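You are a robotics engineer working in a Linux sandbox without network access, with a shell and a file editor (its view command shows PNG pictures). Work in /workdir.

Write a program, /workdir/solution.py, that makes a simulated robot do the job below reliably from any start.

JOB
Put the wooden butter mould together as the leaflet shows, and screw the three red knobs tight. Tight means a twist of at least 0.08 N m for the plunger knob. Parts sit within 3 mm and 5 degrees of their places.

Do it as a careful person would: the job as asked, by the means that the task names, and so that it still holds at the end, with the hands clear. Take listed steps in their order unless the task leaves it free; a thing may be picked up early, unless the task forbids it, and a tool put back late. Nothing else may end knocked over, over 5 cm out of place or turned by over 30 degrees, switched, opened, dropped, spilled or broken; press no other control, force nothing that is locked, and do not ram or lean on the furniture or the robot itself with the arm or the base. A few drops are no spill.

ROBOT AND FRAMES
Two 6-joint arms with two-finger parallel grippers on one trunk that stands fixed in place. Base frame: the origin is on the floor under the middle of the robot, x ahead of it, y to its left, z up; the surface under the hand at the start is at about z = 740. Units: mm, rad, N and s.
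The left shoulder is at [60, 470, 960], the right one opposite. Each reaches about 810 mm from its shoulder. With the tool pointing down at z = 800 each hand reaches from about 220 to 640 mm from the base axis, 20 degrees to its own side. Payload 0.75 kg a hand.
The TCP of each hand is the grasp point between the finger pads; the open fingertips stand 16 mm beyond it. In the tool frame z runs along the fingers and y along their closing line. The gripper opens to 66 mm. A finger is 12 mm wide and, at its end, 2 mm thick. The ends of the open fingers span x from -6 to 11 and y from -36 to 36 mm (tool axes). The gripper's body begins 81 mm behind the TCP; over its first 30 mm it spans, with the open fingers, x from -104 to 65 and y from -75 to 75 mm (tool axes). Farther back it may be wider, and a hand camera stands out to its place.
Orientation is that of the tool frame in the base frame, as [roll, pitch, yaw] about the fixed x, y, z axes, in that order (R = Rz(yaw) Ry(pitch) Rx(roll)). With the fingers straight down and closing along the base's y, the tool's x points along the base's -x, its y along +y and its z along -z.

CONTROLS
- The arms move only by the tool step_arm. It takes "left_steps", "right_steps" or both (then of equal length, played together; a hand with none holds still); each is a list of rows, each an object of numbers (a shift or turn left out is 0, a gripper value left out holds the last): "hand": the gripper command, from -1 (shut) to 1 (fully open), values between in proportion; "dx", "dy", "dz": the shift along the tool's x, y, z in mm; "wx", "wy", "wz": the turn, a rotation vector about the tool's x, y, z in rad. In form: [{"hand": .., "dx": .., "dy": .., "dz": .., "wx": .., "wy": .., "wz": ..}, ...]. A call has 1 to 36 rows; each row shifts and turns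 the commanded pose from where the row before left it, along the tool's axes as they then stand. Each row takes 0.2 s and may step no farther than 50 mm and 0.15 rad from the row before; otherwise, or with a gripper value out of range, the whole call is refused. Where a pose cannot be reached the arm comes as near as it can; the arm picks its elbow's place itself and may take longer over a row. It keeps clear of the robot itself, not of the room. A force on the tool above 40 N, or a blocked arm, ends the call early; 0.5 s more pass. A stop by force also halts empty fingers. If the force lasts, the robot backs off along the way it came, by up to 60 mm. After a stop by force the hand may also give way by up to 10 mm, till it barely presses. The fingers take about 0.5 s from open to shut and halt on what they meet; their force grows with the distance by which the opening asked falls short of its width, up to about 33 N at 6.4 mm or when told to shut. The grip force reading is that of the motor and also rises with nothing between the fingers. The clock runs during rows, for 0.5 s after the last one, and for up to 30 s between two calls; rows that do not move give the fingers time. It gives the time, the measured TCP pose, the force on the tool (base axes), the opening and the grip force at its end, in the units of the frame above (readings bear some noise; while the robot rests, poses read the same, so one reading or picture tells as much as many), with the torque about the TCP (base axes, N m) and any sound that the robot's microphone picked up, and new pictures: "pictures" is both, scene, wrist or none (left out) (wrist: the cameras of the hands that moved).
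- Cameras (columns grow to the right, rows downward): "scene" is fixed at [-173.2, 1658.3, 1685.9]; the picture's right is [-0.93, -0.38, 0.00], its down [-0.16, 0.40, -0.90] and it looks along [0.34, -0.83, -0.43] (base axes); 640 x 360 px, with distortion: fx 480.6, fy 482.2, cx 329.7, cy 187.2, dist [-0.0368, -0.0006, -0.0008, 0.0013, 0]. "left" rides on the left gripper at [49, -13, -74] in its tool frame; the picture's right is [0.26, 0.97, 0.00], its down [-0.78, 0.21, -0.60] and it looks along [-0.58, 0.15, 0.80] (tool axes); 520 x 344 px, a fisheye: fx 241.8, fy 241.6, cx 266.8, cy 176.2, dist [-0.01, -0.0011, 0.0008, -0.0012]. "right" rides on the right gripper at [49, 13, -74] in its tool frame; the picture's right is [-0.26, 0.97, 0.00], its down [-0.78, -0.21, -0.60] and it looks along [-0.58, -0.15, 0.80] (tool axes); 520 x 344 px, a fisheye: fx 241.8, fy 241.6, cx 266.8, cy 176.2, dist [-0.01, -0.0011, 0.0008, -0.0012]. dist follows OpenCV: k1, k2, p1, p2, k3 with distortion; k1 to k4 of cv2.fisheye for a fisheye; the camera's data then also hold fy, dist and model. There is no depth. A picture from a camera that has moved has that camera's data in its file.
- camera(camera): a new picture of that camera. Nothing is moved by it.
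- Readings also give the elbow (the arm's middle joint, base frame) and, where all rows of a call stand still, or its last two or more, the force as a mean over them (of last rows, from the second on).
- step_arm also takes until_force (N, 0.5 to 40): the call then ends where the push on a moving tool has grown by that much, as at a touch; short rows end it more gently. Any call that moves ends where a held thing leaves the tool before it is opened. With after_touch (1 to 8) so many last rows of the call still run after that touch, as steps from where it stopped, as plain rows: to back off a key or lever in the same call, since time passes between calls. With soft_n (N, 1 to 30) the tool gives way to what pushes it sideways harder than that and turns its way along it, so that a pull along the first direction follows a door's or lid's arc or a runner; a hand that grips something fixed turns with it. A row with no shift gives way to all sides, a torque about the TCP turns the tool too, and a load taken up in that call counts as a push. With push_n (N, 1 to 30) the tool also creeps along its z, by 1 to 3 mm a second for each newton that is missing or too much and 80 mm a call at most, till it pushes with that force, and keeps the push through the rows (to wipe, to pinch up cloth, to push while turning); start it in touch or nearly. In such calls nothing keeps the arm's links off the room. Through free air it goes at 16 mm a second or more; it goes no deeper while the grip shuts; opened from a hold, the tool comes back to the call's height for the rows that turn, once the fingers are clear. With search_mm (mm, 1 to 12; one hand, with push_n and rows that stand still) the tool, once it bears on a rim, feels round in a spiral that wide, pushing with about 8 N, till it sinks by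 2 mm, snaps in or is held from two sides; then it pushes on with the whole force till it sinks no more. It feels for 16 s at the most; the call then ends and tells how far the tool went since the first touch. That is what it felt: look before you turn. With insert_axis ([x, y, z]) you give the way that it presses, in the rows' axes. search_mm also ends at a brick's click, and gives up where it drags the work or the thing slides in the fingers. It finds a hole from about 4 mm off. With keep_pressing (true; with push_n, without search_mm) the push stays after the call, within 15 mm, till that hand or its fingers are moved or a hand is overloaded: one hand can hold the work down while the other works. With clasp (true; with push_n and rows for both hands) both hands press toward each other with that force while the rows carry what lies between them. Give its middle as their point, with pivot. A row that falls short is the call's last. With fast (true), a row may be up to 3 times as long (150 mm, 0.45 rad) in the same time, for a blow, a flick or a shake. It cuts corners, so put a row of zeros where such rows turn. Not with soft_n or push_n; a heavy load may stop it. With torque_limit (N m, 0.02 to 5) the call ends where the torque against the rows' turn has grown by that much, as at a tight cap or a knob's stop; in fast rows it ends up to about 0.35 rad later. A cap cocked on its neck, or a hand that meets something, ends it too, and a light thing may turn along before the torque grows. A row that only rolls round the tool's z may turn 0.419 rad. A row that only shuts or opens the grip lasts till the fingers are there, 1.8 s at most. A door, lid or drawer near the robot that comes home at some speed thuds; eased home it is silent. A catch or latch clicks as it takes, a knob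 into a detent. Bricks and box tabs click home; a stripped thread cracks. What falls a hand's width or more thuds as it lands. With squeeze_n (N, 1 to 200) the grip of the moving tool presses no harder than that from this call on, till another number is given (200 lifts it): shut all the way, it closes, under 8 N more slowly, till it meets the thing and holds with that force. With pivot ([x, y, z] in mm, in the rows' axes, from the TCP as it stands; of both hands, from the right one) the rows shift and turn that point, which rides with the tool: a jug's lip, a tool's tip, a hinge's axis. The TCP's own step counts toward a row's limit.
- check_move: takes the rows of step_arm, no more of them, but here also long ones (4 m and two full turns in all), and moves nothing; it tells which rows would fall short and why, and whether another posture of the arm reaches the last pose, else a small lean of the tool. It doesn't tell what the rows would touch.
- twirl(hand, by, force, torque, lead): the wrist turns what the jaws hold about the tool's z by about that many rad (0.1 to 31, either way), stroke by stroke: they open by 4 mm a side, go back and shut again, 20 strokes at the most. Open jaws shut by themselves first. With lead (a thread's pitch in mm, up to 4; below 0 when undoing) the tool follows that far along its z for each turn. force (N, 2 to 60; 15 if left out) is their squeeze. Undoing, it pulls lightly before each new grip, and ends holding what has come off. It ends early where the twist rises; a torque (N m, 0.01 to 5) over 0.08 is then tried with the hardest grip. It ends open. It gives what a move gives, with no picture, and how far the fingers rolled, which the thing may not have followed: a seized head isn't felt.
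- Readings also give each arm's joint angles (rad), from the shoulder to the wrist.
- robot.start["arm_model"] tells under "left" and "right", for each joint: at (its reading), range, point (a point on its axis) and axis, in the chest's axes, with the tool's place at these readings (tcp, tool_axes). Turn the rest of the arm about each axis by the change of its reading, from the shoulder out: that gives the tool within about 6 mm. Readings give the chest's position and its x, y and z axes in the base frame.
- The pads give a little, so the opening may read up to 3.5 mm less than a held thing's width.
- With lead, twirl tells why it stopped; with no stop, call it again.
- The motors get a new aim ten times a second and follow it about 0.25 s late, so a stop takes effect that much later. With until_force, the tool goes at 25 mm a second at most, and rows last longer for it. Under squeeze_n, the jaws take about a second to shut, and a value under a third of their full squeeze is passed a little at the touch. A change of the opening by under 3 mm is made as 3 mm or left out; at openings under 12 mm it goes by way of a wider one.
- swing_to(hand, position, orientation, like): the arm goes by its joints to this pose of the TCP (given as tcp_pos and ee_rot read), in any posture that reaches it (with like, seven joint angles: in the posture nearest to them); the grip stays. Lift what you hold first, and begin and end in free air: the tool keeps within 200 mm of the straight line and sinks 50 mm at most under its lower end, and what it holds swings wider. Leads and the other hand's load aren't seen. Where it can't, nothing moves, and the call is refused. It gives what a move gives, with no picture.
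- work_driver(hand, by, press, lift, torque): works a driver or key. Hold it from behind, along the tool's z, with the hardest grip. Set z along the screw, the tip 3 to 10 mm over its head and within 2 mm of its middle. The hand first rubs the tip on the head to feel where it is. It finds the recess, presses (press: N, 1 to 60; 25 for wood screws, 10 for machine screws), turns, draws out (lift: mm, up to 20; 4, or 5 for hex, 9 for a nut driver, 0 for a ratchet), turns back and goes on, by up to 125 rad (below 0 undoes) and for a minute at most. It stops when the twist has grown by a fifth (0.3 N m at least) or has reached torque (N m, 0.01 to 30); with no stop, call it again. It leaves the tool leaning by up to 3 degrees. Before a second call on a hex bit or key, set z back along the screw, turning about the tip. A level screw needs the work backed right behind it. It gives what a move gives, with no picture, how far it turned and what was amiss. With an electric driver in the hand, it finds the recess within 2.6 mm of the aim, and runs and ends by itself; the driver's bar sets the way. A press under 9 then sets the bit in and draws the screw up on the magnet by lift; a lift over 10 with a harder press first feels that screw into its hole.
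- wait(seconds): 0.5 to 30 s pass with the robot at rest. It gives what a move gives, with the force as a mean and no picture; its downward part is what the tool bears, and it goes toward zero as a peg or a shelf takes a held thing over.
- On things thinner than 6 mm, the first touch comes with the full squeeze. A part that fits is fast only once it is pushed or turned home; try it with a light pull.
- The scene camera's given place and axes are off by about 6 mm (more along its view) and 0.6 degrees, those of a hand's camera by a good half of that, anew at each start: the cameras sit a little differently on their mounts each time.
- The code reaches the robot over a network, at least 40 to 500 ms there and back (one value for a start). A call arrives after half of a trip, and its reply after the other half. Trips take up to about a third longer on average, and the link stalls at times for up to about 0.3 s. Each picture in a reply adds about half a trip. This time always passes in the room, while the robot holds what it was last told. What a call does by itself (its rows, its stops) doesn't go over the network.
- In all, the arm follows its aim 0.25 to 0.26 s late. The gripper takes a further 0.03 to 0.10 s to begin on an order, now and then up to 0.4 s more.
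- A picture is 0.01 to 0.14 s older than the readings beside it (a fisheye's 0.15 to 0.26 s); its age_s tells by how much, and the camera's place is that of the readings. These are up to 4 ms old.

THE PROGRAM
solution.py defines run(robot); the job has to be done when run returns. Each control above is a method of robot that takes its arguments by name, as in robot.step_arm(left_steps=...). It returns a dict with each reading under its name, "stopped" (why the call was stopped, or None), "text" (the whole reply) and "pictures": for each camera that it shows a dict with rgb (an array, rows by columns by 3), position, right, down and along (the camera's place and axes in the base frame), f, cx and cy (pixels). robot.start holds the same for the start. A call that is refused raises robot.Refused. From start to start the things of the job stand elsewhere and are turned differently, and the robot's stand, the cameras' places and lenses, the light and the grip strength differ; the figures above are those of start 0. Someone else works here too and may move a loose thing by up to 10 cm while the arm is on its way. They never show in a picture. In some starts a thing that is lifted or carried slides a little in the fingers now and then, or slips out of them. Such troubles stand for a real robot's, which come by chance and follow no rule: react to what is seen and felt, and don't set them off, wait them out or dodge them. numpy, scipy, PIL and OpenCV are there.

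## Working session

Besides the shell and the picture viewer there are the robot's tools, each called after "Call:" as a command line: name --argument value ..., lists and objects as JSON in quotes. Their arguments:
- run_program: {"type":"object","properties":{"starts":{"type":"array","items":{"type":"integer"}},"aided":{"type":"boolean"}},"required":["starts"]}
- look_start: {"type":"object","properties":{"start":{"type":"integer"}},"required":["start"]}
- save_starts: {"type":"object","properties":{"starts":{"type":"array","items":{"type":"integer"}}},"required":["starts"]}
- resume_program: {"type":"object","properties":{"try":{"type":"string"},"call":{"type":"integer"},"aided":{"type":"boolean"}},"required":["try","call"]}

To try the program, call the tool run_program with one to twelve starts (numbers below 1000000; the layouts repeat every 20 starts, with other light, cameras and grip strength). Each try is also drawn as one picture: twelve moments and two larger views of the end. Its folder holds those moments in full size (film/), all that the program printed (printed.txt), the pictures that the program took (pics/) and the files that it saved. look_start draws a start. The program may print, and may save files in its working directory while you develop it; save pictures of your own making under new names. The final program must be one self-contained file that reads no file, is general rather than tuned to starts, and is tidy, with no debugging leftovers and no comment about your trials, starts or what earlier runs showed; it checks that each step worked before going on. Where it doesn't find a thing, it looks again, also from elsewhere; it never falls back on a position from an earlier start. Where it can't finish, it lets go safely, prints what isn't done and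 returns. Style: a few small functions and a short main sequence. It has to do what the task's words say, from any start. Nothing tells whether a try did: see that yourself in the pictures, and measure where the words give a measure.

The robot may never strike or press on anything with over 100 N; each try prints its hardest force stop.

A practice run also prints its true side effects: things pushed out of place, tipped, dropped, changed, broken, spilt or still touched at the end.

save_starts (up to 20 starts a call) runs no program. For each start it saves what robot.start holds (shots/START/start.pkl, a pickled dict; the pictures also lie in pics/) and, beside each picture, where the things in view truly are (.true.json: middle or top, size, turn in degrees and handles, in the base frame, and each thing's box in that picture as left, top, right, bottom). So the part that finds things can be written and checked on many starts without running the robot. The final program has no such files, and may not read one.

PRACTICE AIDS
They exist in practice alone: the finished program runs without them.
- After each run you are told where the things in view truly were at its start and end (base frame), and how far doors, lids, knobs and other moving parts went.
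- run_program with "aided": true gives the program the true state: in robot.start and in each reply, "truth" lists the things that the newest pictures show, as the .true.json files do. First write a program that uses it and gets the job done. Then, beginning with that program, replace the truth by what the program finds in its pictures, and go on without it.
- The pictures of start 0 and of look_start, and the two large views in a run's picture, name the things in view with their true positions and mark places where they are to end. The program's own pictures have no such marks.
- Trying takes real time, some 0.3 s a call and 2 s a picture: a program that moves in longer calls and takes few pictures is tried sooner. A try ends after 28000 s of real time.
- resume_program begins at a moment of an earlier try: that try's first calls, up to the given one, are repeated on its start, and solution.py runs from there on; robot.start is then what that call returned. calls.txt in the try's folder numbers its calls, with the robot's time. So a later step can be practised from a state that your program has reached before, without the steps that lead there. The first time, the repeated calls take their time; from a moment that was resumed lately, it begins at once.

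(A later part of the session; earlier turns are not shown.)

```bash
cd /workdir; ls; wc -l src/*.py; cat src/p1_geometry.py src/p2_shapes.py
```

```text
dev
pics
runs
shots
solution.py
src
start0
   91 src/p1_geometry.py
  179 src/p2_shapes.py
  214 src/p3_arm.py
  183 src/p4_vision.py
  341 src/p5_scene.py
  162 src/p6_plan.py
  237 src/p7_act.py
  295 src/p8_job.py
 1702 total
"""Put the wooden butter mould together and screw its three knobs tight.

The hand cameras find the parts by colour and measure them by fitting their edges. One Kalman
filter holds the parts' poses and the errors of both arms. The base is drawn to where both hands
reach it; then each part is looked at, taken, measured in the fingers, eased home and checked.
"""
from collections import namedtuple
from contextlib import suppress
from copy import deepcopy
from functools import cache, cached_property, partial
from itertools import islice, product

import cv2
import numpy as np
from numpy.linalg import inv, norm
from scipy.ndimage import grey_erosion
from scipy.optimize import lsq_linear
from scipy.spatial import ConvexHull, cKDTree
from scipy.spatial.transform import Rotation

TABLE = 740.0
X, Y, Z = np.eye(3)
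RANDOM = np.random.default_rng(0)


class Mishap(Exception):
    """A move or a check went wrong; the step can be tried again."""


class Unfinished(Exception):
    """The job cannot be brought to its end."""


# ---------------------------------------------------------------------------------------------
# Poses are 4 x 4 matrices; a step is a shift and a rotation vector. Most helpers take stacks.

def unit(vectors):
    return vectors / np.maximum(norm(vectors, axis=-1, keepdims=True), 1e-12)


def turn(axis, angle=1.0):
    vectors = np.multiply.outer(angle, axis)
    return Rotation.from_rotvec(vectors.reshape(-1, 3)).as_matrix().reshape(*vectors.shape, 3)


def pose(place=(0, 0, 0), rotation=np.eye(3)):
    result = np.zeros(np.broadcast_shapes(np.shape(place)[:-1], np.shape(rotation)[:-2]) + (4, 4))
    result[..., :3, :3], result[..., :3, 3], result[..., 3, 3] = rotation, place, 1
    return result


def at(x=0.0, y=0.0, z=0.0, yaw=0.0):
    return pose(np.stack(np.broadcast_arrays(x, y, z), -1), turn(Z, yaw))


def apply(frame, points):
    return points @ np.swapaxes(frame[..., :3, :3], -1, -2) + frame[..., None, :3, 3]


def moved(frame, step):
    """The frame shifted, and turned about its own origin, in the outer axes."""
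    return pose(frame[..., :3, 3] + step[..., :3], turn(step[..., 3:]) @ frame[..., :3, :3])


def gap(start, end):
    """The step that moves start to end."""
    rotation = Rotation.from_matrix(end[..., :3, :3] @ np.swapaxes(start[..., :3, :3], -1, -2))
    return np.concatenate([end[..., :3, 3] - start[..., :3, 3], rotation.as_rotvec()], -1)


def lever(centre, frame):
    """The matrix that makes a frame's own step of a step about centre."""
    result = np.eye(6)
    result[:3, 3:] = np.cross(np.eye(3), frame[:3, 3] - centre).T
    return result


def tilt(tool):
    """How far a tool leans from pointing straight down."""
    return np.arccos(np.clip(-tool[..., 2, 2], -1, 1))


def flat(shift, yaw):
    """The spread of a step on a level surface."""
    return np.array([shift, shift, 0, 0, 0, yaw])


def grid(*axes):
    return np.stack(np.meshgrid(*axes, indexing="ij"), -1).reshape(-1, len(axes)).astype(float)


# ---------------------------------------------------------------------------------------------
# The things, upright, with the origin in the middle of the underside. An edge is sampled as
# rows of (point, run to the next point, normal of one face, normal of the other face).
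# A thing also lies still when turned by one of its rests, and rocks back upright from the angle "rocks".
# A pinch closes along an axis through a point of the thing, and has that point at a spot of the tool.

Shape = namedtuple("Shape", "colour edges boxes pinches symmetry rests rocks", defaults=((), 2, (), 0))
Pinch = namedtuple("Pinch", "point axis width opening cost lifts spot", defaults=(0, True, (3, 0, 8)))
LYING = X * np.pi / 2


def edge(start, end, normal, other, spacing=2.5):
    run = np.subtract(end, start)
    count = max(1, round(norm(run) / spacing))
    return np.array([[start + run * (i + 0.5) / count, run / count, normal, other] for i in range(count)])


def prism(outline, low, high, floor=-Z):
    """The edges of an anticlockwise outline drawn up along z; a clockwise one is a hole."""
    corners = np.c_[outline, np.zeros(len(outline))]
    following = np.roll(corners, -1, 0)
    normals = np.cross(unit(following - corners), Z)
    return np.vstack([line for i, (a, b) in enumerate(zip(corners, following)) for line in (
        edge(a + high * Z, b + high * Z, normals[i], Z),
        edge(a + low * Z, b + low * Z, normals[i], floor),
        edge(a + low * Z, a + high * Z, normals[i], normals[i - 1]))])


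def lathe(profile, count=40):
    """The edges of a body turned from a (radius, height) profile."""
    points = np.insert(np.array(profile, float), 1, 0, 1)
    normals = np.cross(Y, unit(np.diff(points, axis=0)))
    pitch, lines = 2 * np.pi / count, []
    for point, following, below, above in zip(points[1:], points[2:], normals, normals[1:]):
        lines.append([[point, Y * point[0] * pitch, below, above]])
        if above[0] > 0.1:
            lines.append(edge(point, following, turn(Z, pitch / 2) @ above, turn(Z, -pitch / 2) @ above))
    return np.vstack([np.vstack(lines) @ turn(Z, pitch * i) for i in range(count)])


def oblong(half_x, half_y, x=0, y=0):
    return np.array([(-1, -1), (1, -1), (1, 1), (-1, 1)]) * (half_x, half_y) + (x, y)


def box(half_x, half_y, low, high, x=0, y=0):
    return [(x - half_x, y - half_y, low), (x + half_x, y + half_y, high)]


def pillar(radius, low, high):
    return [box(radius * np.cos(a), radius * np.sin(a), low, high) for a in (0.35, 0.785, 1.22)]


def slots(places, z, depth):
    """The outline of chamfered slots cut into a plate from the level z."""
    way = np.sign(depth)
    cut = [(-8.35, 0), (-6.55, 1.8), (-6.55, abs(depth)), (6.55, abs(depth)), (6.55, 1.8), (8.35, 0)]
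    return [(x + way * across, z + way * into) for x in places for across, into in cut]


def all_round(height, width, opening, **options):
    """Pinches across an upright cylinder."""
    return [Pinch(height * Z, axis, width, opening, **options) for axis in turn(Z, np.arange(12) * np.pi / 12) @ X]


def plate(colour, outline, boxes, tabs, rests):
    """A plate is taken by its faces, best high in the middle, or edgewise by a tab (x, z, axis, width, cost)."""
    half, top = np.max(outline, 0)
    pinches = [Pinch((x * min(62, half - 8), 0, z * top), Y, 12, 23, 0.7 - z + 0.4 * abs(x))
               for x, z in product((0, -1, 1), (0.7, 0.25))]
    pinches += [Pinch((x, 0, z), axis, width, width + 7, cost) for x, z, axis, width, cost in tabs]
    return Shape(colour, prism(outline, -6, 6) @ turn(X, -np.pi / 2), boxes, pinches, 2, rests)


def side_shape():
    outline = [(-115, 0), (115, 0), (115, 56), *slots((93, 31, -31, -93), 56, -28.6), (-115, 56)]
    teeth = [box(24.2, 6, 0, 56, x) for x in (-62, 0, 62)] + [box(7.6, 6, 0, 56, x) for x in (-107.4, 107.4)]
    tabs = [(x, *tab, 0.5 + abs(x) / 100) for x in (0, -62, 62) for tab in ((49, X, 48.4), (28, Z, 56))]
    return plate("pale", outline, [box(115, 6, 0, 28), *teeth], tabs, [LYING])


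def crosspiece_shape(colour, height, tenon=()):
    outline = [(-53, 0), *slots((-31, 31), 0, 22.5), (53, 0), (53, height), *tenon, (-53, height)]
    legs = [box(24.2, 6, 0, 30), box(7.6, 6, 0, 30, -45.4), box(7.6, 6, 0, 30, 45.4)]
    boxes = [box(53, 6, 22.5, height), box(10.8, 6, 30, max(z for _, z in outline)), *legs]
    tabs = [(0, 74, X, 21.6, 0.25) if tenon else (0, height / 2, Z, height, 0.5),
            (0, 9, X, 48.4, 0.6), (-45.4, 9, X, 15.2, 1), (45.4, 9, X, 15.2, 1)]
    return plate(colour, outline, boxes, tabs, [LYING, Y * np.pi / 2])


def yoke_shape():
    ring = turn(Z, np.arange(24) * np.pi / 12)[:, :2, 0] * 8.6
    holes = [ring + (x, 0) for x in (-62, 0, 62)] + [oblong(6.75, 11.75, x) for x in (-93, 93)]
    edges = np.vstack([prism(oblong(115, 22), 0, 11.8)] + [prism(hole[::-1], 0, 11.8) for hole in holes])
    boxes = [box(86.2, 22, 0, 11.8)] + [part for s in (1, -1) for part in (
        box(7.6, 22, 0, 11.8, 107.4 * s), box(115, 5.1, 0, 11.8, 0, 16.9 * s))]
    webs = [Pinch((x, y, 12), X, 15.2, 22, lifts=False) for x in (-107.4, 107.4) for y in (-6, -3, 0, 3, 6)]
    faces = [Pinch((x, y, 6), Z, 12, 23, 0.5) for x in (-31, 31) for y in (-10, 10)]
    return Shape("russet", edges, boxes, [Pinch(6 * Z, Y, 44, 60), *faces, *webs], 2, [LYING], 0.8)


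def plunger_shape():
    stem = lathe([(0, 15), (8, 15), (8, 76), (6, 79), (3.25, 79), (3.25, 89), (0, 89)])
    pinches = [*all_round(58, 16, 34), *all_round(70, 16, 34, cost=0.6, spot=(3.5, 0, 11)),
               Pinch(6 * Z, X, 48, 58, 0.7), Pinch(6 * Z, Y, 48, 58, 0.7)]
    return Shape("pale", np.vstack([prism(oblong(24, 24), 0, 15), stem]),
                 [box(24, 24, 0, 15), *pillar(8, 0, 76), box(2.3, 2.3, 0, 89)], pinches, 4, [X * 1.84, LYING], 0.5)


def knob_shape():
    edges = lathe([(0, 0), (12.2, 0), (16, 7.8), (16, 19.3), (11.3, 26), (0, 26)])
    pinches = all_round(11.5, 29.5, 43, spot=(0, 0, 8)) + all_round(16, 29.5, 43, cost=1, spot=(3.5, 0, 11.5))
    return Shape("red", edges, [*pillar(15.7, 7.7, 19.2), box(7.8, 7.8, 0, 26)], pinches, 12, [LYING, X * np.pi], 0.45)


def base_shape():
    grooves = [prism(oblong(116.5, 7, 0, y)[::-1], 16, 23, Z) for y in (-31, 31)]
    rim = [part for s in (1, -1) for part in (box(140, 13.5, 0, 23, 0, 51.5 * s), box(11.7, 65, 0, 23, 128.3 * s))]
    ridge = [Pinch((x, 0, 24.5), Y, 48, 58, 0.003 * abs(x), False) for x in (0, -35, 35, -70, 70)]
    return Shape("dark", np.vstack([prism(oblong(140, 65), 0, 23), *grooves]),
                 [box(140, 65, 0, 16), box(140, 24, 0, 23), *rim], ridge)


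def rack_shape(half_x, half_y, rows):
    grooves = [prism(oblong(half_x - 11.5, 8.2, 0, y)[::-1], 8, 20, Z) for y in rows]
    return Shape("any", np.vstack([prism(oblong(half_x, half_y), 0, 20), *grooves]), [box(half_x, half_y, 0, 20)])


RACKS = {"long rack": {-21: "side", 21: "side"},
         "short rack": {-66: "divider", -22: "divider", 22: "end", 66: "end"}}
TENON = [(10.8, 63), (10.8, 79), (8.8, 81), (-8.8, 81), (-10.8, 79), (-10.8, 63)]
SHAPES = {
    "base": base_shape(),
    "side": side_shape(),
    "divider": crosspiece_shape("pale", 49),
    "end": crosspiece_shape("russet", 63, TENON),
    "plunger": plunger_shape(),
    "yoke": yoke_shape(),
    "knob": knob_shape(),
    "long rack": rack_shape(130, 40, RACKS["long rack"]),
    "short rack": rack_shape(67, 85, RACKS["short rack"]),
    "leaflet": Shape(None, None, [box(100 - 8 * i, 212, 0, 24 * (i + 1)) for i in range(12)]),
    "trunk": Shape(None, None, [box(170, 700, 0, 100)]),
}

# Sections through a finger in the tool frame: z, x and y of both inner corners, outer y; y counts from the pad.
FINGER = np.array([(15, -1.5, 0, 9, 0, 2), (-20, -13.7, 3.5, 16, 3.5, 17.5), (-40, -21, 5.5, 20, 5.5, 22),
                   (-52, -25, 6.5, 30.5, 8.2, 23), (-60, -22, 6.5, 31, 8.3, 23), (-80, -12, 6.5, 19, 8.5, 23)])
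# Points of the hand's body: the fingers' rail, the bracket on one side and the camera on the other.
PALM = np.vstack([grid(np.linspace(-35, 35, 6), np.linspace(-75, 75, 13), [-81]), grid((-35, 35), (-75, 75), [-111]),
                  grid(np.linspace(-105, -49, 5), np.linspace(-24, 24, 5), [-95]), grid([-114], (-24, 24), [-117]),
                  grid([35, 50, 65], np.linspace(-35, 35, 6), [-68])])


def finger_points(opening, side, levels):
    """The corners of one finger's sections at these levels of the tool's z."""
    sections = np.array([np.interp(levels, FINGER[::-1, 0], column[::-1]) for column in FINGER.T]).T
    return (sections[:, [[1, 2, 0], [3, 4, 0], [1, 5, 0], [3, 5, 0]]].reshape(-1, 3) + opening / 2 * Y) * (1, side, 1)


@cache
def hand_points(opening):
    levels = np.r_[15:-10:-2.5, -10:-80:-8]
    return np.vstack([finger_points(opening, 1, levels), finger_points(opening, -1, levels), PALM])


def symmetries(shape):
    """The turns about its upright axis that leave a shape as it is."""
    return at(yaw=np.linspace(0, 2 * np.pi, shape.symmetry, endpoint=False))


def fingers_shape(opening):
    """The lines of the fingers that stand out in their own camera's picture."""
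    lines = np.vstack([edge((-24.5, 6.4, -50), (-1.1, -0.1, 14.9), -Y, -Z, 1.5),
                       edge((-1.1, -0.1, 14.9), (8.8, -0.1, 14.9), -Y, Z, 0.7),
                       edge((8.8, 2.0, 14.9), (15.8, 17.1, -20), X, Y, 1.0)])
    lines[:, 0, 1] += opening / 2
    return Shape("black", np.vstack([lines, lines * (1, -1, 1)]), [])
```

```bash
cd /workdir; cat src/p4_vision.py src/p5_scene.py
```

```text
# ---------------------------------------------------------------------------------------------
# Pictures

class View:
    """A picture from a hand's camera, with the posture in which it was taken."""

    def __init__(self, arm, picture, mask_fingers=True):
        self.arm, self.joints, self.lens = arm, arm.joints, picture
        self.image = cv2.GaussianBlur(np.asarray(picture["rgb"], np.float32), (0, 0), 0.6)
        self.logs = np.log(cv2.GaussianBlur(self.image, (0, 0), 1) + 6)
        rows, columns = np.indices(self.image.shape[:2])
        blind = np.uint8(np.hypot(columns - picture["cx"], rows - picture["cy"]) > 255)
        blind[[0, -1]] = blind[:, [0, -1]] = 1
        for side, z in product((1, -1), range(15, -80, -5)) if mask_fingers else ():
            self.paint(blind, apply(arm.tool, finger_points(arm.opening, side, (z, z - 5))))
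        self.free = cv2.dilate(blind, np.ones((9, 9))) == 0
        self.colours = {}

    @property
    def camera(self):
        return self.arm.camera_for(self.joints, self.arm.errors)

    def project(self, points):
        """The pixels of points given in the camera's frame."""
        radius = np.maximum(np.hypot(points[..., 0], points[..., 1]), 1e-9)
        angle = np.arctan2(radius, points[..., 2])
        scale = angle * np.polyval([*self.lens["dist"][::-1], 1], np.minimum(angle, 1.5) ** 2) / radius
        return points[..., :2] * scale[..., None] * (self.lens["f"], self.lens["fy"]) + (self.lens["cx"], self.lens["cy"])

    def pixels(self, points):
        return self.project(apply(inv(self.camera), points))

    def index(self, pixels):
        column, row = np.moveaxis(np.rint(pixels).astype(int), -1, 0)
        return np.clip(row, 0, self.free.shape[0] - 1), np.clip(column, 0, self.free.shape[1] - 1)

    def paint(self, mask, points):
        cv2.fillConvexPoly(mask, cv2.convexHull(np.rint(self.pixels(points)).astype(np.int32)), 1)

    def table_samples(self):
        where = self.index(self.pixels(grid(range(240, 700, 12), range(-480, 600, 12), [TABLE])))
        return self.logs[where][self.free[where]]

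    def sort_colours(self, table):
        """Mark each material by its hue beside the table's, in a way that shade hardly changes."""
        red, green, blue = np.moveaxis(self.logs - table, -1, 0)
        yellow = green - blue
        hue = red - green - 0.55 * yellow
        self.colours = {"pale": (hue < -0.033) & (abs(yellow - 0.11) < 0.21), "dark": (hue > 0.045) & (hue < 0.19),
                        "russet": (hue > 0.19) & (hue < 0.52), "red": hue > 0.52,
                        "white": (yellow < -0.17) & (hue < 0.1) & (green > -0.2), "any": self.free}
        return self

    @cached_property
    def slopes(self):
        """How much of an edge, from 0 to 1, lies across each of eight directions near each pixel."""
        across, down = cv2.Sobel(self.logs, -1, 1, 0), cv2.Sobel(self.logs, -1, 0, 1)
        xx, xy, yy = [(a * b).sum(2) for a, b in ((across, across), (across, down), (down, down))]
        squares = [c * c * xx + 2 * c * s * xy + s * s * yy for c, s in turn(Z, np.arange(8) * np.pi / 8)[:, :2, 0].tolist()]
        return np.array([cv2.GaussianBlur(np.sqrt(np.clip(square, 0, 1)), (0, 0), 1.3) for square in squares])

    def lines(self, frame, edges):
        """The pixel, normal and length in the picture of edge samples whose frame is given from the camera."""
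        pixels = self.project(apply(frame, edges[:, 0]))
        run = self.project(apply(frame, edges[:, 0] + edges[:, 1])) - pixels
        return pixels, unit(run)[:, ::-1] * (-1, 1), norm(run, axis=1)

    def crossings(self, pixels, normals, reach):
        """The offsets and strengths of the picture's edges along each normal."""
        offsets, along = np.arange(-reach - 1, reach + 1.1, 0.5), normals[:, None, ::-1] * (1, -1)
        spots = pixels[:, None] + offsets[:, None] * normals[:, None]
        profile = np.mean([cv2.remap(self.image, np.float32(spots + shift * along), None, cv2.INTER_CUBIC,
                                     borderMode=cv2.BORDER_REPLICATE) for shift in (-1.2, 0, 1.2)], 0)
        slope = norm(profile[:, 4:] - profile[:, :-4], axis=2)
        before, here, after = slope[:, :-2], slope[:, 1:-1], slope[:, 2:]
        peak = (here > before) & (here >= after)
        contrast = (here / (norm(profile[:, 3:-3], axis=2) + 40)) ** 2
        return (offsets[3:-3] + peak * 0.25 * (before - after) / np.minimum(before - 2 * here + after, -1e-6),
                peak * contrast / (contrast + 0.07 ** 2))


def some(edges, count):
    """So many samples, spread evenly along the edges."""
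    return edges[np.argsort(RANDOM.random(len(edges)) / norm(edges[:, 1], axis=1))[:count]]


def flesh(edges, depth=2.5):
    """Points just inside a body, behind its edges."""
    return edges[:, 0] - depth * unit(edges[:, 2] + edges[:, 3])


def hidden(eye, points, things, margin=-0.35):
    """Which points have one of the things between them and the eye."""
    result = np.zeros(len(points), bool)
    for thing in things:
        start = apply(inv(thing.pose), points)
        way = unit(apply(inv(thing.pose), eye) - start) + 1e-9
        low, high = [(corner - start[:, None]) / way[:, None]
                     for corner in (thing.boxes[:, 0] - margin, thing.boxes[:, 1] + margin)]
        result |= (np.maximum(low, high).min(2) > np.maximum(np.minimum(low, high).max(2), 1)).any(1)
    return result


def visible_edges(view, thing, things):
    edges, eye = thing.shape.edges, view.camera[:3, 3]
    facing = np.einsum("nij,nj->ni", edges[:, 2:], apply(inv(thing.pose), eye) - edges[:, 0]) > 0
    sharp = (edges[:, 2] * edges[:, 3]).sum(1) < 0.75
    edges = edges[facing.any(1) & (sharp | ~facing.all(1))]
    edges = edges[view.free[view.index(view.pixels(apply(thing.pose, edges[:, 0])))]]
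    return edges[~hidden(eye, apply(thing.pose, edges[:, 0]), things)]


def colour_samples(view, thing, things):
    """Whether the picture has the thing's colour, at points where the thing should be in plain sight."""
    points = apply(thing.pose, flesh(some(visible_edges(view, thing, things), 300)))
    others = [other for other in things if other is not thing]
    where = view.index(view.pixels(points[~hidden(view.camera[:3, 3], points, others, 2)]))
    return view.colours[thing.shape.colour][where]


def evolve(score, poses, root, scales, move=moved):
    """The best pose that breeding finds; root turns unit noise into steps."""
    for scale in scales:
        best = poses[np.argsort(-score(poses))[:20]]
        poses = np.concatenate([best, move(np.repeat(best, 15, 0), scale * RANDOM.normal(size=(15 * len(best), 6)) @ root.T)])
    return poses[score(poses).argmax()]


def likeness(view, thing, edges):
    """A function that scores poses of a thing, given from the camera, by its edges and colour."""
    normals = view.lines(inv(view.camera) @ thing.pose, edges)[1]
    direction = np.rint(np.arctan2(normals[:, 1], normals[:, 0]) * 8 / np.pi).astype(int) % 8
    colour = np.where(view.free, view.colours[thing.shape.colour], 0.7)

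    def score(poses):
        on, inside = [view.index(view.project(apply(poses, points))) for points in (edges[:, 0], flesh(edges))]
        return (np.where(view.free[on], view.slopes[(direction, *on)], 0.25) + 0.5 * colour[inside]).sum(1)

    return score


def rough_fit(view, outer, edges, covariance):
    """Where, within the covariance, the first of the things in edges stands if all move as one."""
    first, total, root = next(iter(edges)), sum(map(len, edges.values())), np.linalg.cholesky(covariance)
    count = min(total, 100 + 30 * len(edges))
    parts = [(likeness(view, thing, some(seen, count * len(seen) // total)), inv(first.pose) @ thing.pose)
             for thing, seen in edges.items()]

    def score(poses):
        strain = ((gap(first.local, poses) @ inv(root).T) ** 2).sum(1)
        return sum(part(outer @ poses @ offset) for part, offset in parts) / count - 0.002 * strain

    return evolve(score, moved(first.local, 1.2 * RANDOM.normal(size=(800, 6)) @ root.T), root, (0.5, 0.3, 0.15, 0.08))


def lonely(pixels, normals):
    """Which edge samples have no parallel edge so near that the two would blur together."""
    pairs = cKDTree(pixels).query_pairs(4.0, output_type="ndarray")
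    one, other = pairs.T
    apart = abs(((pixels[one] - pixels[other]) * normals[one]).sum(1))
    crowded = (abs((normals[one] * normals[other]).sum(1)) > 0.9) & (apart > 0.5) & (apart < 2.6)
    return ~np.isin(np.arange(len(pixels)), pairs[crowded])


def fine_fit(view, outer, prior, start, edges, covariance):
    """Pull the edges onto the picture's. Gives the step from the prior, its information, the share matched and of how much."""
    step, stiffness = gap(prior, start), inv(covariance)
    for blur in (2.5, 1.5, 1.0, 0.8):
        pixels, normals, lengths = view.lines(outer @ moved(prior, step), edges)
        offsets, strengths = view.crossings(pixels, normals, round(2 * blur + 2))
        worth = np.minimum(lengths / 5, 1) * np.where(lonely(pixels, normals), 1, 0.1)
        nudged = view.project(apply(outer @ moved(prior, step + 1e-5 * np.eye(6)), edges[:, 0]))
        slope, first = ((nudged - pixels) * normals).sum(2).T / 1e-5, step
        for _ in range(5):
            misses = offsets - (slope @ (step - first))[:, None]
            pulls = strengths * np.exp(-0.5 * (misses / blur) ** 2)
            pull = pulls.sum(1) + 1e-9
            matched = worth * pull / (pull + 0.3)
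            weighted = slope.T * matched / blur ** 2
            step = step + np.linalg.solve(weighted @ slope + stiffness, weighted @ ((pulls * misses).sum(1) / pull) - stiffness @ step)
    return step, weighted @ slope, matched.sum() / worth.sum(), worth.sum()


# ---------------------------------------------------------------------------------------------
# What is known of the table

ASTRAY = np.array([4, 4, 4, 0.07, 0.07, 0.07])


class Thing:
    """A thing whose local pose is given from the hand that holds it, or else in the base frame."""

    def __init__(self, name, local, support=None, shape=None):
        self.name, self.local, self.support, self.hand = name, local, support, None
        self.shape = shape or SHAPES[name]
        self.boxes = np.array(self.shape.boxes, float).reshape(-1, 2, 3)
        self.extent = self.boxes[:, 1].max(0, initial=0)
        self.place, self.play = local, flat(1, 1 / 80)
        self.pinch, self.lost = None, True

    @property
    def pose(self):
        return self.hand.tool @ self.local if self.hand else self.local

    @property
    def middle(self):
        return apply(self.pose, self.extent * Z / 2)[0]

    @property
    def upright(self):
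        return self.pose[2, 2] > 0.98

    def points(self, place):
        return apply(place, self.shape.edges[:, 0])

    def correct(self, step):
        self.local = moved(self.local, step)


class Scene:
    """A Kalman filter over the arms' errors and the things' poses."""

    FIT_NOISE = np.diag([0.12] * 3 + [0.0015] * 3) ** 2

    def __init__(self, robot):
        self.arms = [Arm(robot, "left", 1), Arm(robot, "right", -1)]
        self.things, self.fixtures = [], [Thing("trunk", at(z=TABLE))]
        self.rows, self.covariance, self.table_colour = {}, np.zeros((0, 0)), {}
        self.working = self.arms[1]
        for arm in self.arms:
            self.enter(arm, arm.SPREAD)

    def enter(self, item, spread):
        self.rows[item] = len(self.covariance) + np.arange(len(spread))
        self.covariance = np.pad(self.covariance, (0, len(spread)))
        self.forget(self.rows[item], spread)

    def forget(self, rows, spread):
        self.covariance[rows] = self.covariance[:, rows] = 0
        self.covariance[rows, rows] = np.square(spread)

    def add(self, name, local, support=None):
        self.things.append(Thing(name, local, support))
        self.enter(self.things[-1], np.zeros(6))
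        return self.things[-1]

    @property
    def base(self):
        return self.named("base")[0]

    def named(self, *names):
        return [thing for thing in self.things if thing.name in names]

    def group(self, thing):
        """A thing and all that it bears."""
        return [thing] + [other for other in self.things if other.support is thing]

    def obstacles(self, *but):
        return [thing for thing in self.things + self.fixtures if thing not in but and not thing.hand]

    def loosen(self, things, spread, centre=None):
        """Allow for the things having moved as one, turning about centre or about the first of them."""
        root = np.zeros((len(self.covariance), 6))
        for thing in things:
            root[self.rows[thing]] = lever(things[0].local[:3, 3] if centre is None else centre, thing.local) * spread
        self.covariance += root @ root.T

    def pin(self, thing, play):
        """Take a thing to be in its place on its support, but for some play."""
        thing.local = thing.support.local @ thing.place
        rows, source = self.rows[thing], self.rows[thing.support]
        link = lever(thing.support.local[:3, 3], thing.local)
        self.covariance[rows] = link @ self.covariance[source]
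        self.covariance[:, rows] = self.covariance[:, source] @ link.T
        self.loosen([thing], play * thing.play)

    def remember(self):
        return deepcopy((self.covariance, [arm.errors for arm in self.arms], [thing.local for thing in self.things]))

    def recall(self, memory):
        self.covariance, errors, places = deepcopy(memory)
        for arm, error in zip(self.arms, errors):
            arm.errors = error
        for thing, place in zip(self.things, places):
            thing.local = place

    def open_view(self, view):
        """The arm's play is new in each posture."""
        view.arm.errors[18:] = 0
        self.forget(self.rows[view.arm][18:], view.arm.SPREAD[18:])

    def sensitivity(self, view, thing):
        """The frame of the thing's local pose from the camera, and how the state shifts the thing as seen."""
        def outer(errors):
            return inv(moved(arm.mount, errors[12:18]) if thing.hand else arm.camera_for(view.joints, errors))

        arm, slope = view.arm, np.zeros((6, len(self.covariance)))
        nudged = np.array([outer(arm.errors + nudge) for nudge in 1e-6 * np.eye(len(arm.errors))])
        slope[:, self.rows[arm]] = gap(thing.local, inv(outer(arm.errors)) @ nudged @ thing.local).T / 1e-6
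        slope[:, self.rows[thing]] = np.eye(6)
        return outer(arm.errors), slope

    def measure(self, view, thing):
        """Fit a thing in a view and learn from it. Gives how much bears it out: 0 if it is not there, None if out of sight."""
        if len(visible_edges(view, thing, self.things)) < 25:
            return None
        prior, (outer, slope) = thing.local, self.sensitivity(view, thing)
        before = slope @ self.covariance @ slope.T + self.FIT_NOISE
        group = self.group(thing)
        start = rough_fit(view, outer, {part: visible_edges(view, part, self.things) for part in group}, before)
        put_group(group, start)
        edges = some(visible_edges(view, thing, self.things), 400)
        put_group(group, prior)
        if len(edges) < 25:
            return None
        step, information, matched, amount = fine_fit(view, outer, prior, start, edges, before)
        put_group(group, moved(prior, step))
        samples = colour_samples(view, thing, self.things)
        put_group(group, prior)
        coloured = (samples.sum() + 3) / (len(samples) + 5)
        if not credible(matched, coloured, step @ inv(before) @ step):
            return 0
        gain = self.covariance @ slope.T @ inv(before)
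        self.covariance -= gain @ (before - inv(inv(before) + information)) @ gain.T
        self.covariance = (self.covariance + self.covariance.T) / 2
        for item, rows in self.rows.items():
            item.correct(gain[rows] @ step)
        return amount * (matched - 0.4) * coloured


def credible(matched, coloured, strain):
    return matched > 0.5 and coloured > 0.35 and strain < 40


def find_camera(scene, arm, picture):
    """Learn how the camera sits on the hand from the outline of the fingers."""
    view = View(arm, {**picture, "rgb": np.maximum(picture["rgb"], 52)}, mask_fingers=False)
    view.colours["black"] = view.image[..., 0] < 75
    fingers = Thing("fingers", pose(), shape=fingers_shape(arm.opening))
    fingers.hand = arm
    scene.enter(fingers, np.zeros(6))
    return scene.measure(view, fingers)


def evidence(view, colour, known):
    """Per pixel: whether it shows the colour on no known thing, and whether it tells anything."""
    alike, unlike = np.zeros((2, *view.free.shape), np.uint8)
    for thing in known:
        for corners in thing.boxes if thing.shape.colour == colour or thing.extent[2] > 25 else ():
            points = grid(*np.linspace(*corners, 3).T)
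            view.paint(alike if thing.shape.colour == colour else unlike, apply(thing.pose, points))
    alike, unlike = [cv2.dilate(mask, np.ones((5, 5))) > 0 for mask in (alike, unlike)]
    shown = view.colours[colour] & view.free & ~alike
    return np.dstack([shown, shown | view.free & ~alike & ~unlike])


def agreement(views, colour, known):
    """A function that tells how well the views agree that sets of points have this colour."""
    maps = [evidence(view, colour, known) for view in views]

    def share(points):
        counts = sum(shown[view.index(view.pixels(points))].mean(-2) for view, shown in zip(views, maps))
        return counts[..., 0] / (counts[..., 1] + 0.7)

    return share


def table_points(*heights):
    return grid(range(190, 860, 7), range(-570, 680, 7), np.add(heights, TABLE))


def likely_spots(share, count, *heights):
    spots = table_points(*heights)
    odds = share(spots[:, None]) ** 6 + 1e-12
    return RANDOM.choice(spots, count, p=odds / odds.sum())


def search(views, group, known, rest):
    """The pose on the table at which a group of things, lying as rest says, explains its colours best."""
    parts = {}
    for thing in group:
        if thing.shape.colour != "any":
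            points = flesh(some(thing.shape.edges, 20 + 40 // len(group)))
            parts.setdefault(thing.shape.colour, []).extend(apply(inv(group[0].pose) @ thing.pose, points))
    tests = [(agreement(views, colour, known), np.array(points)) for colour, points in parts.items()]
    share, body = tests[0][0], apply(rest, tests[0][1])
    height = np.percentile(body[:, 2], 30)
    x, y, _ = likely_spots(share, 1200, height).T
    anchor = RANDOM.choice(body[np.argsort(abs(body[:, 2] - height))[:25]], 1200) * RANDOM.random((1200, 1))
    poses = at(x, y, TABLE, RANDOM.uniform(0, 2 * np.pi, 1200)) @ at(-anchor[:, 0], -anchor[:, 1]) @ rest
    return evolve(lambda poses: sum(share(apply(poses, points)) for share, points in tests),
                  poses, np.diag(flat(1, 1 / norm(body[:, :2], axis=1).max())), (18, 12, 7, 4, 2))


def search_anyhow(views, thing, known):
    """The likeliest poses, leaning or lying on anything, at which a thing just fills what shows of its colour."""
    share, edges = agreement(views, thing.shape.colour, known), some(thing.shape.edges, 100)
    inside, outside, half = flesh(edges, 2), flesh(edges, -3), thing.extent * (1, 1, 0.5)
    root = np.diag(np.r_[1, 1, 1, 1 / np.sqrt(half @ half - half ** 2)])

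    def score(poses):
        points = apply(poses, inside)
        return share(points) - 0.6 * share(apply(poses, outside)) - 0.02 * np.maximum(0, TABLE - points[..., 2].min(-1))

    def move(poses, steps):
        return poses @ at(z=half[2]) @ moved(pose(), steps) @ at(z=-half[2])

    found = []
    for spots in likely_spots(share, (5, 2000), 6, 26, 45, 70, 105):
        poses = pose(spots, Rotation.from_quat(RANDOM.normal(size=(len(spots), 4))).as_matrix()) @ at(z=-half[2])
        best = evolve(score, poses, root, np.geomspace(14, 3, 10), move)
        found += [evolve(score, move(best, np.r_[0, 0, 0, np.pi * flip])[None], root, np.geomspace(5, 0.7, 7), move)
                  for flip in (0 * X, X, Y)]
    return sorted(found, key=score, reverse=True)


def floats(thing, place, others):
    return min(thing.points(place)[:, 2].min() - TABLE, clearance(thing.points(place), others)) > 10


def doubles(scene, thing):
    """Whether a thing has been fitted onto another of its kind."""
    return any(norm(other.middle - thing.middle) < 9 for other in scene.named(thing.name)
               if other is not thing and not other.lost)


def put_group(group, place):
    change = place @ inv(group[0].local)
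    for thing in group:
        thing.local = change @ thing.local


def confirm(scene, views, group, guesses):
    """Fit a group at the best of some guesses (pose, spread). Nothing is learnt if the views bear out none of them."""
    before = scene.remember()
    outcomes = [(0, before)]
    for place, spread in guesses:
        put_group(group, place)
        scene.loosen(group, spread)
        near, fits = [view for view in views if norm(place[:3, 3] - view.camera[:3, 3]) < 480], []
        for view in sorted(near, key=lambda view: -len(visible_edges(view, group[0], scene.obstacles(*group)))):
            scene.open_view(view)
            fits += [fit for thing in group if (fit := scene.measure(view, thing)) is not None]
        if len(fits) >= 3 * fits.count(0) + 2 and not doubles(scene, group[0]):
            odds = (1 + 0.12 * place[2, 2]) * 0.97 ** np.count_nonzero(spread)
            outcomes.append((sum(fits) * odds, scene.remember()))
        scene.recall(before)
    scene.recall(max(outcomes, key=lambda outcome: outcome[0])[1])
    for thing in group:
        thing.lost &= len(outcomes) == 1
    return len(outcomes) > 1


def find_leaflet(scene, views):
    """The leaflet stands where its white sheet shows, with bare table just outside its foot."""
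    share = agreement(views, "white", [])
    sheet = grid([0], np.linspace(-204, 204, 9), (6, 12, 18, 60, 120, 200)) @ turn(Y, -0.35)
    outside = np.vstack([grid([-8], np.linspace(-200, 200, 9), [0]), grid((0, 15), (-222, 222), [0])])
    x, y, _ = likely_spots(share, 1500, 3).T
    poses = at(x, y, TABLE, np.arctan2(y, x) + RANDOM.uniform(-0.6, 0.6, len(x)))
    place = evolve(lambda poses: share(apply(poses, sheet)) - 0.5 * share(apply(poses, outside)),
                   poses, np.diag(flat(1, 0.005)), np.geomspace(30, 2, 8))
    scene.fixtures.append(Thing("leaflet", place @ at(100)))


def stock(scene):
    """Enter the things of the job, as groups that stand together, the larger of a colour first."""
    scene.add("base", pose())
    for name, plates in RACKS.items():
        rack = scene.add(name, pose())
        for y, kind in plates.items():
            scene.loosen([scene.add(kind, at(0, y, 8), rack)], flat(1, 0.01))
    for name in ["yoke"] + ["plunger"] * 3 + ["knob"] * 3:
        scene.add(name, pose())
    return [scene.group(thing) for thing in scene.things if not thing.support]


def tipped(thing, rotation):
    """The pose of a thing that is turned from upright and touches a level surface."""
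    place = pose(rotation=turn(rotation))
    return at(z=-thing.points(place)[:, 2].min()) @ place


def guesses(scene, views, group, anyhow=True):
    """Poses, with their spreads, at which a group may stand on the table or a single part may lie."""
    first, known = group[0], [thing for thing in scene.things if thing not in group and not thing.lost]
    anyhow, spread = anyhow and first.name not in ("base", *RACKS), flat(12, 12 / first.extent[0])
    found = [(search(views, group, known, tipped(first, rest)), spread) for rest in (0 * X, *first.shape.rests * anyhow)]
    places = [first.pose, *search_anyhow(views, first, known)] if anyhow else []
    return found + [(place, ASTRAY) for place in places if not floats(first, place, known)][:8]


def identify(scene, views, thing):
    """Find a thing in the views, with all that it stands with. A plate may also have left its rack."""
    group = scene.group(thing.support or thing)
    found = confirm(scene, views, group, guesses(scene, views, group))
    if not thing.support or thing.support.name not in RACKS:
        return found
    if found and confirm(scene, views, [thing], [(thing.pose, ASTRAY / 4)]):
        return True
    if found := confirm(scene, views, [thing], guesses(scene, views, [thing])):
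        thing.support = None
    return found


def map_table(scene, views):
    """Find all things in the first views. Fitting them also calibrates the arms."""
    for arm in scene.arms:
        scene.table_colour[arm] = np.median(np.vstack([view.table_samples() for view in views if view.arm is arm]), 0)
    for view in views:
        view.sort_colours(scene.table_colour[view.arm])
    doubtful = []
    for group in stock(scene):
        found = guesses(scene, views, group, anyhow=False)
        put_group(group, found[0][0])
        if not confirm(scene, views, group, found):
            doubtful += group
        for thing in group:
            thing.lost = False
    for thing in doubtful:
        thing.lost = True
    find_leaflet(scene, views)
```

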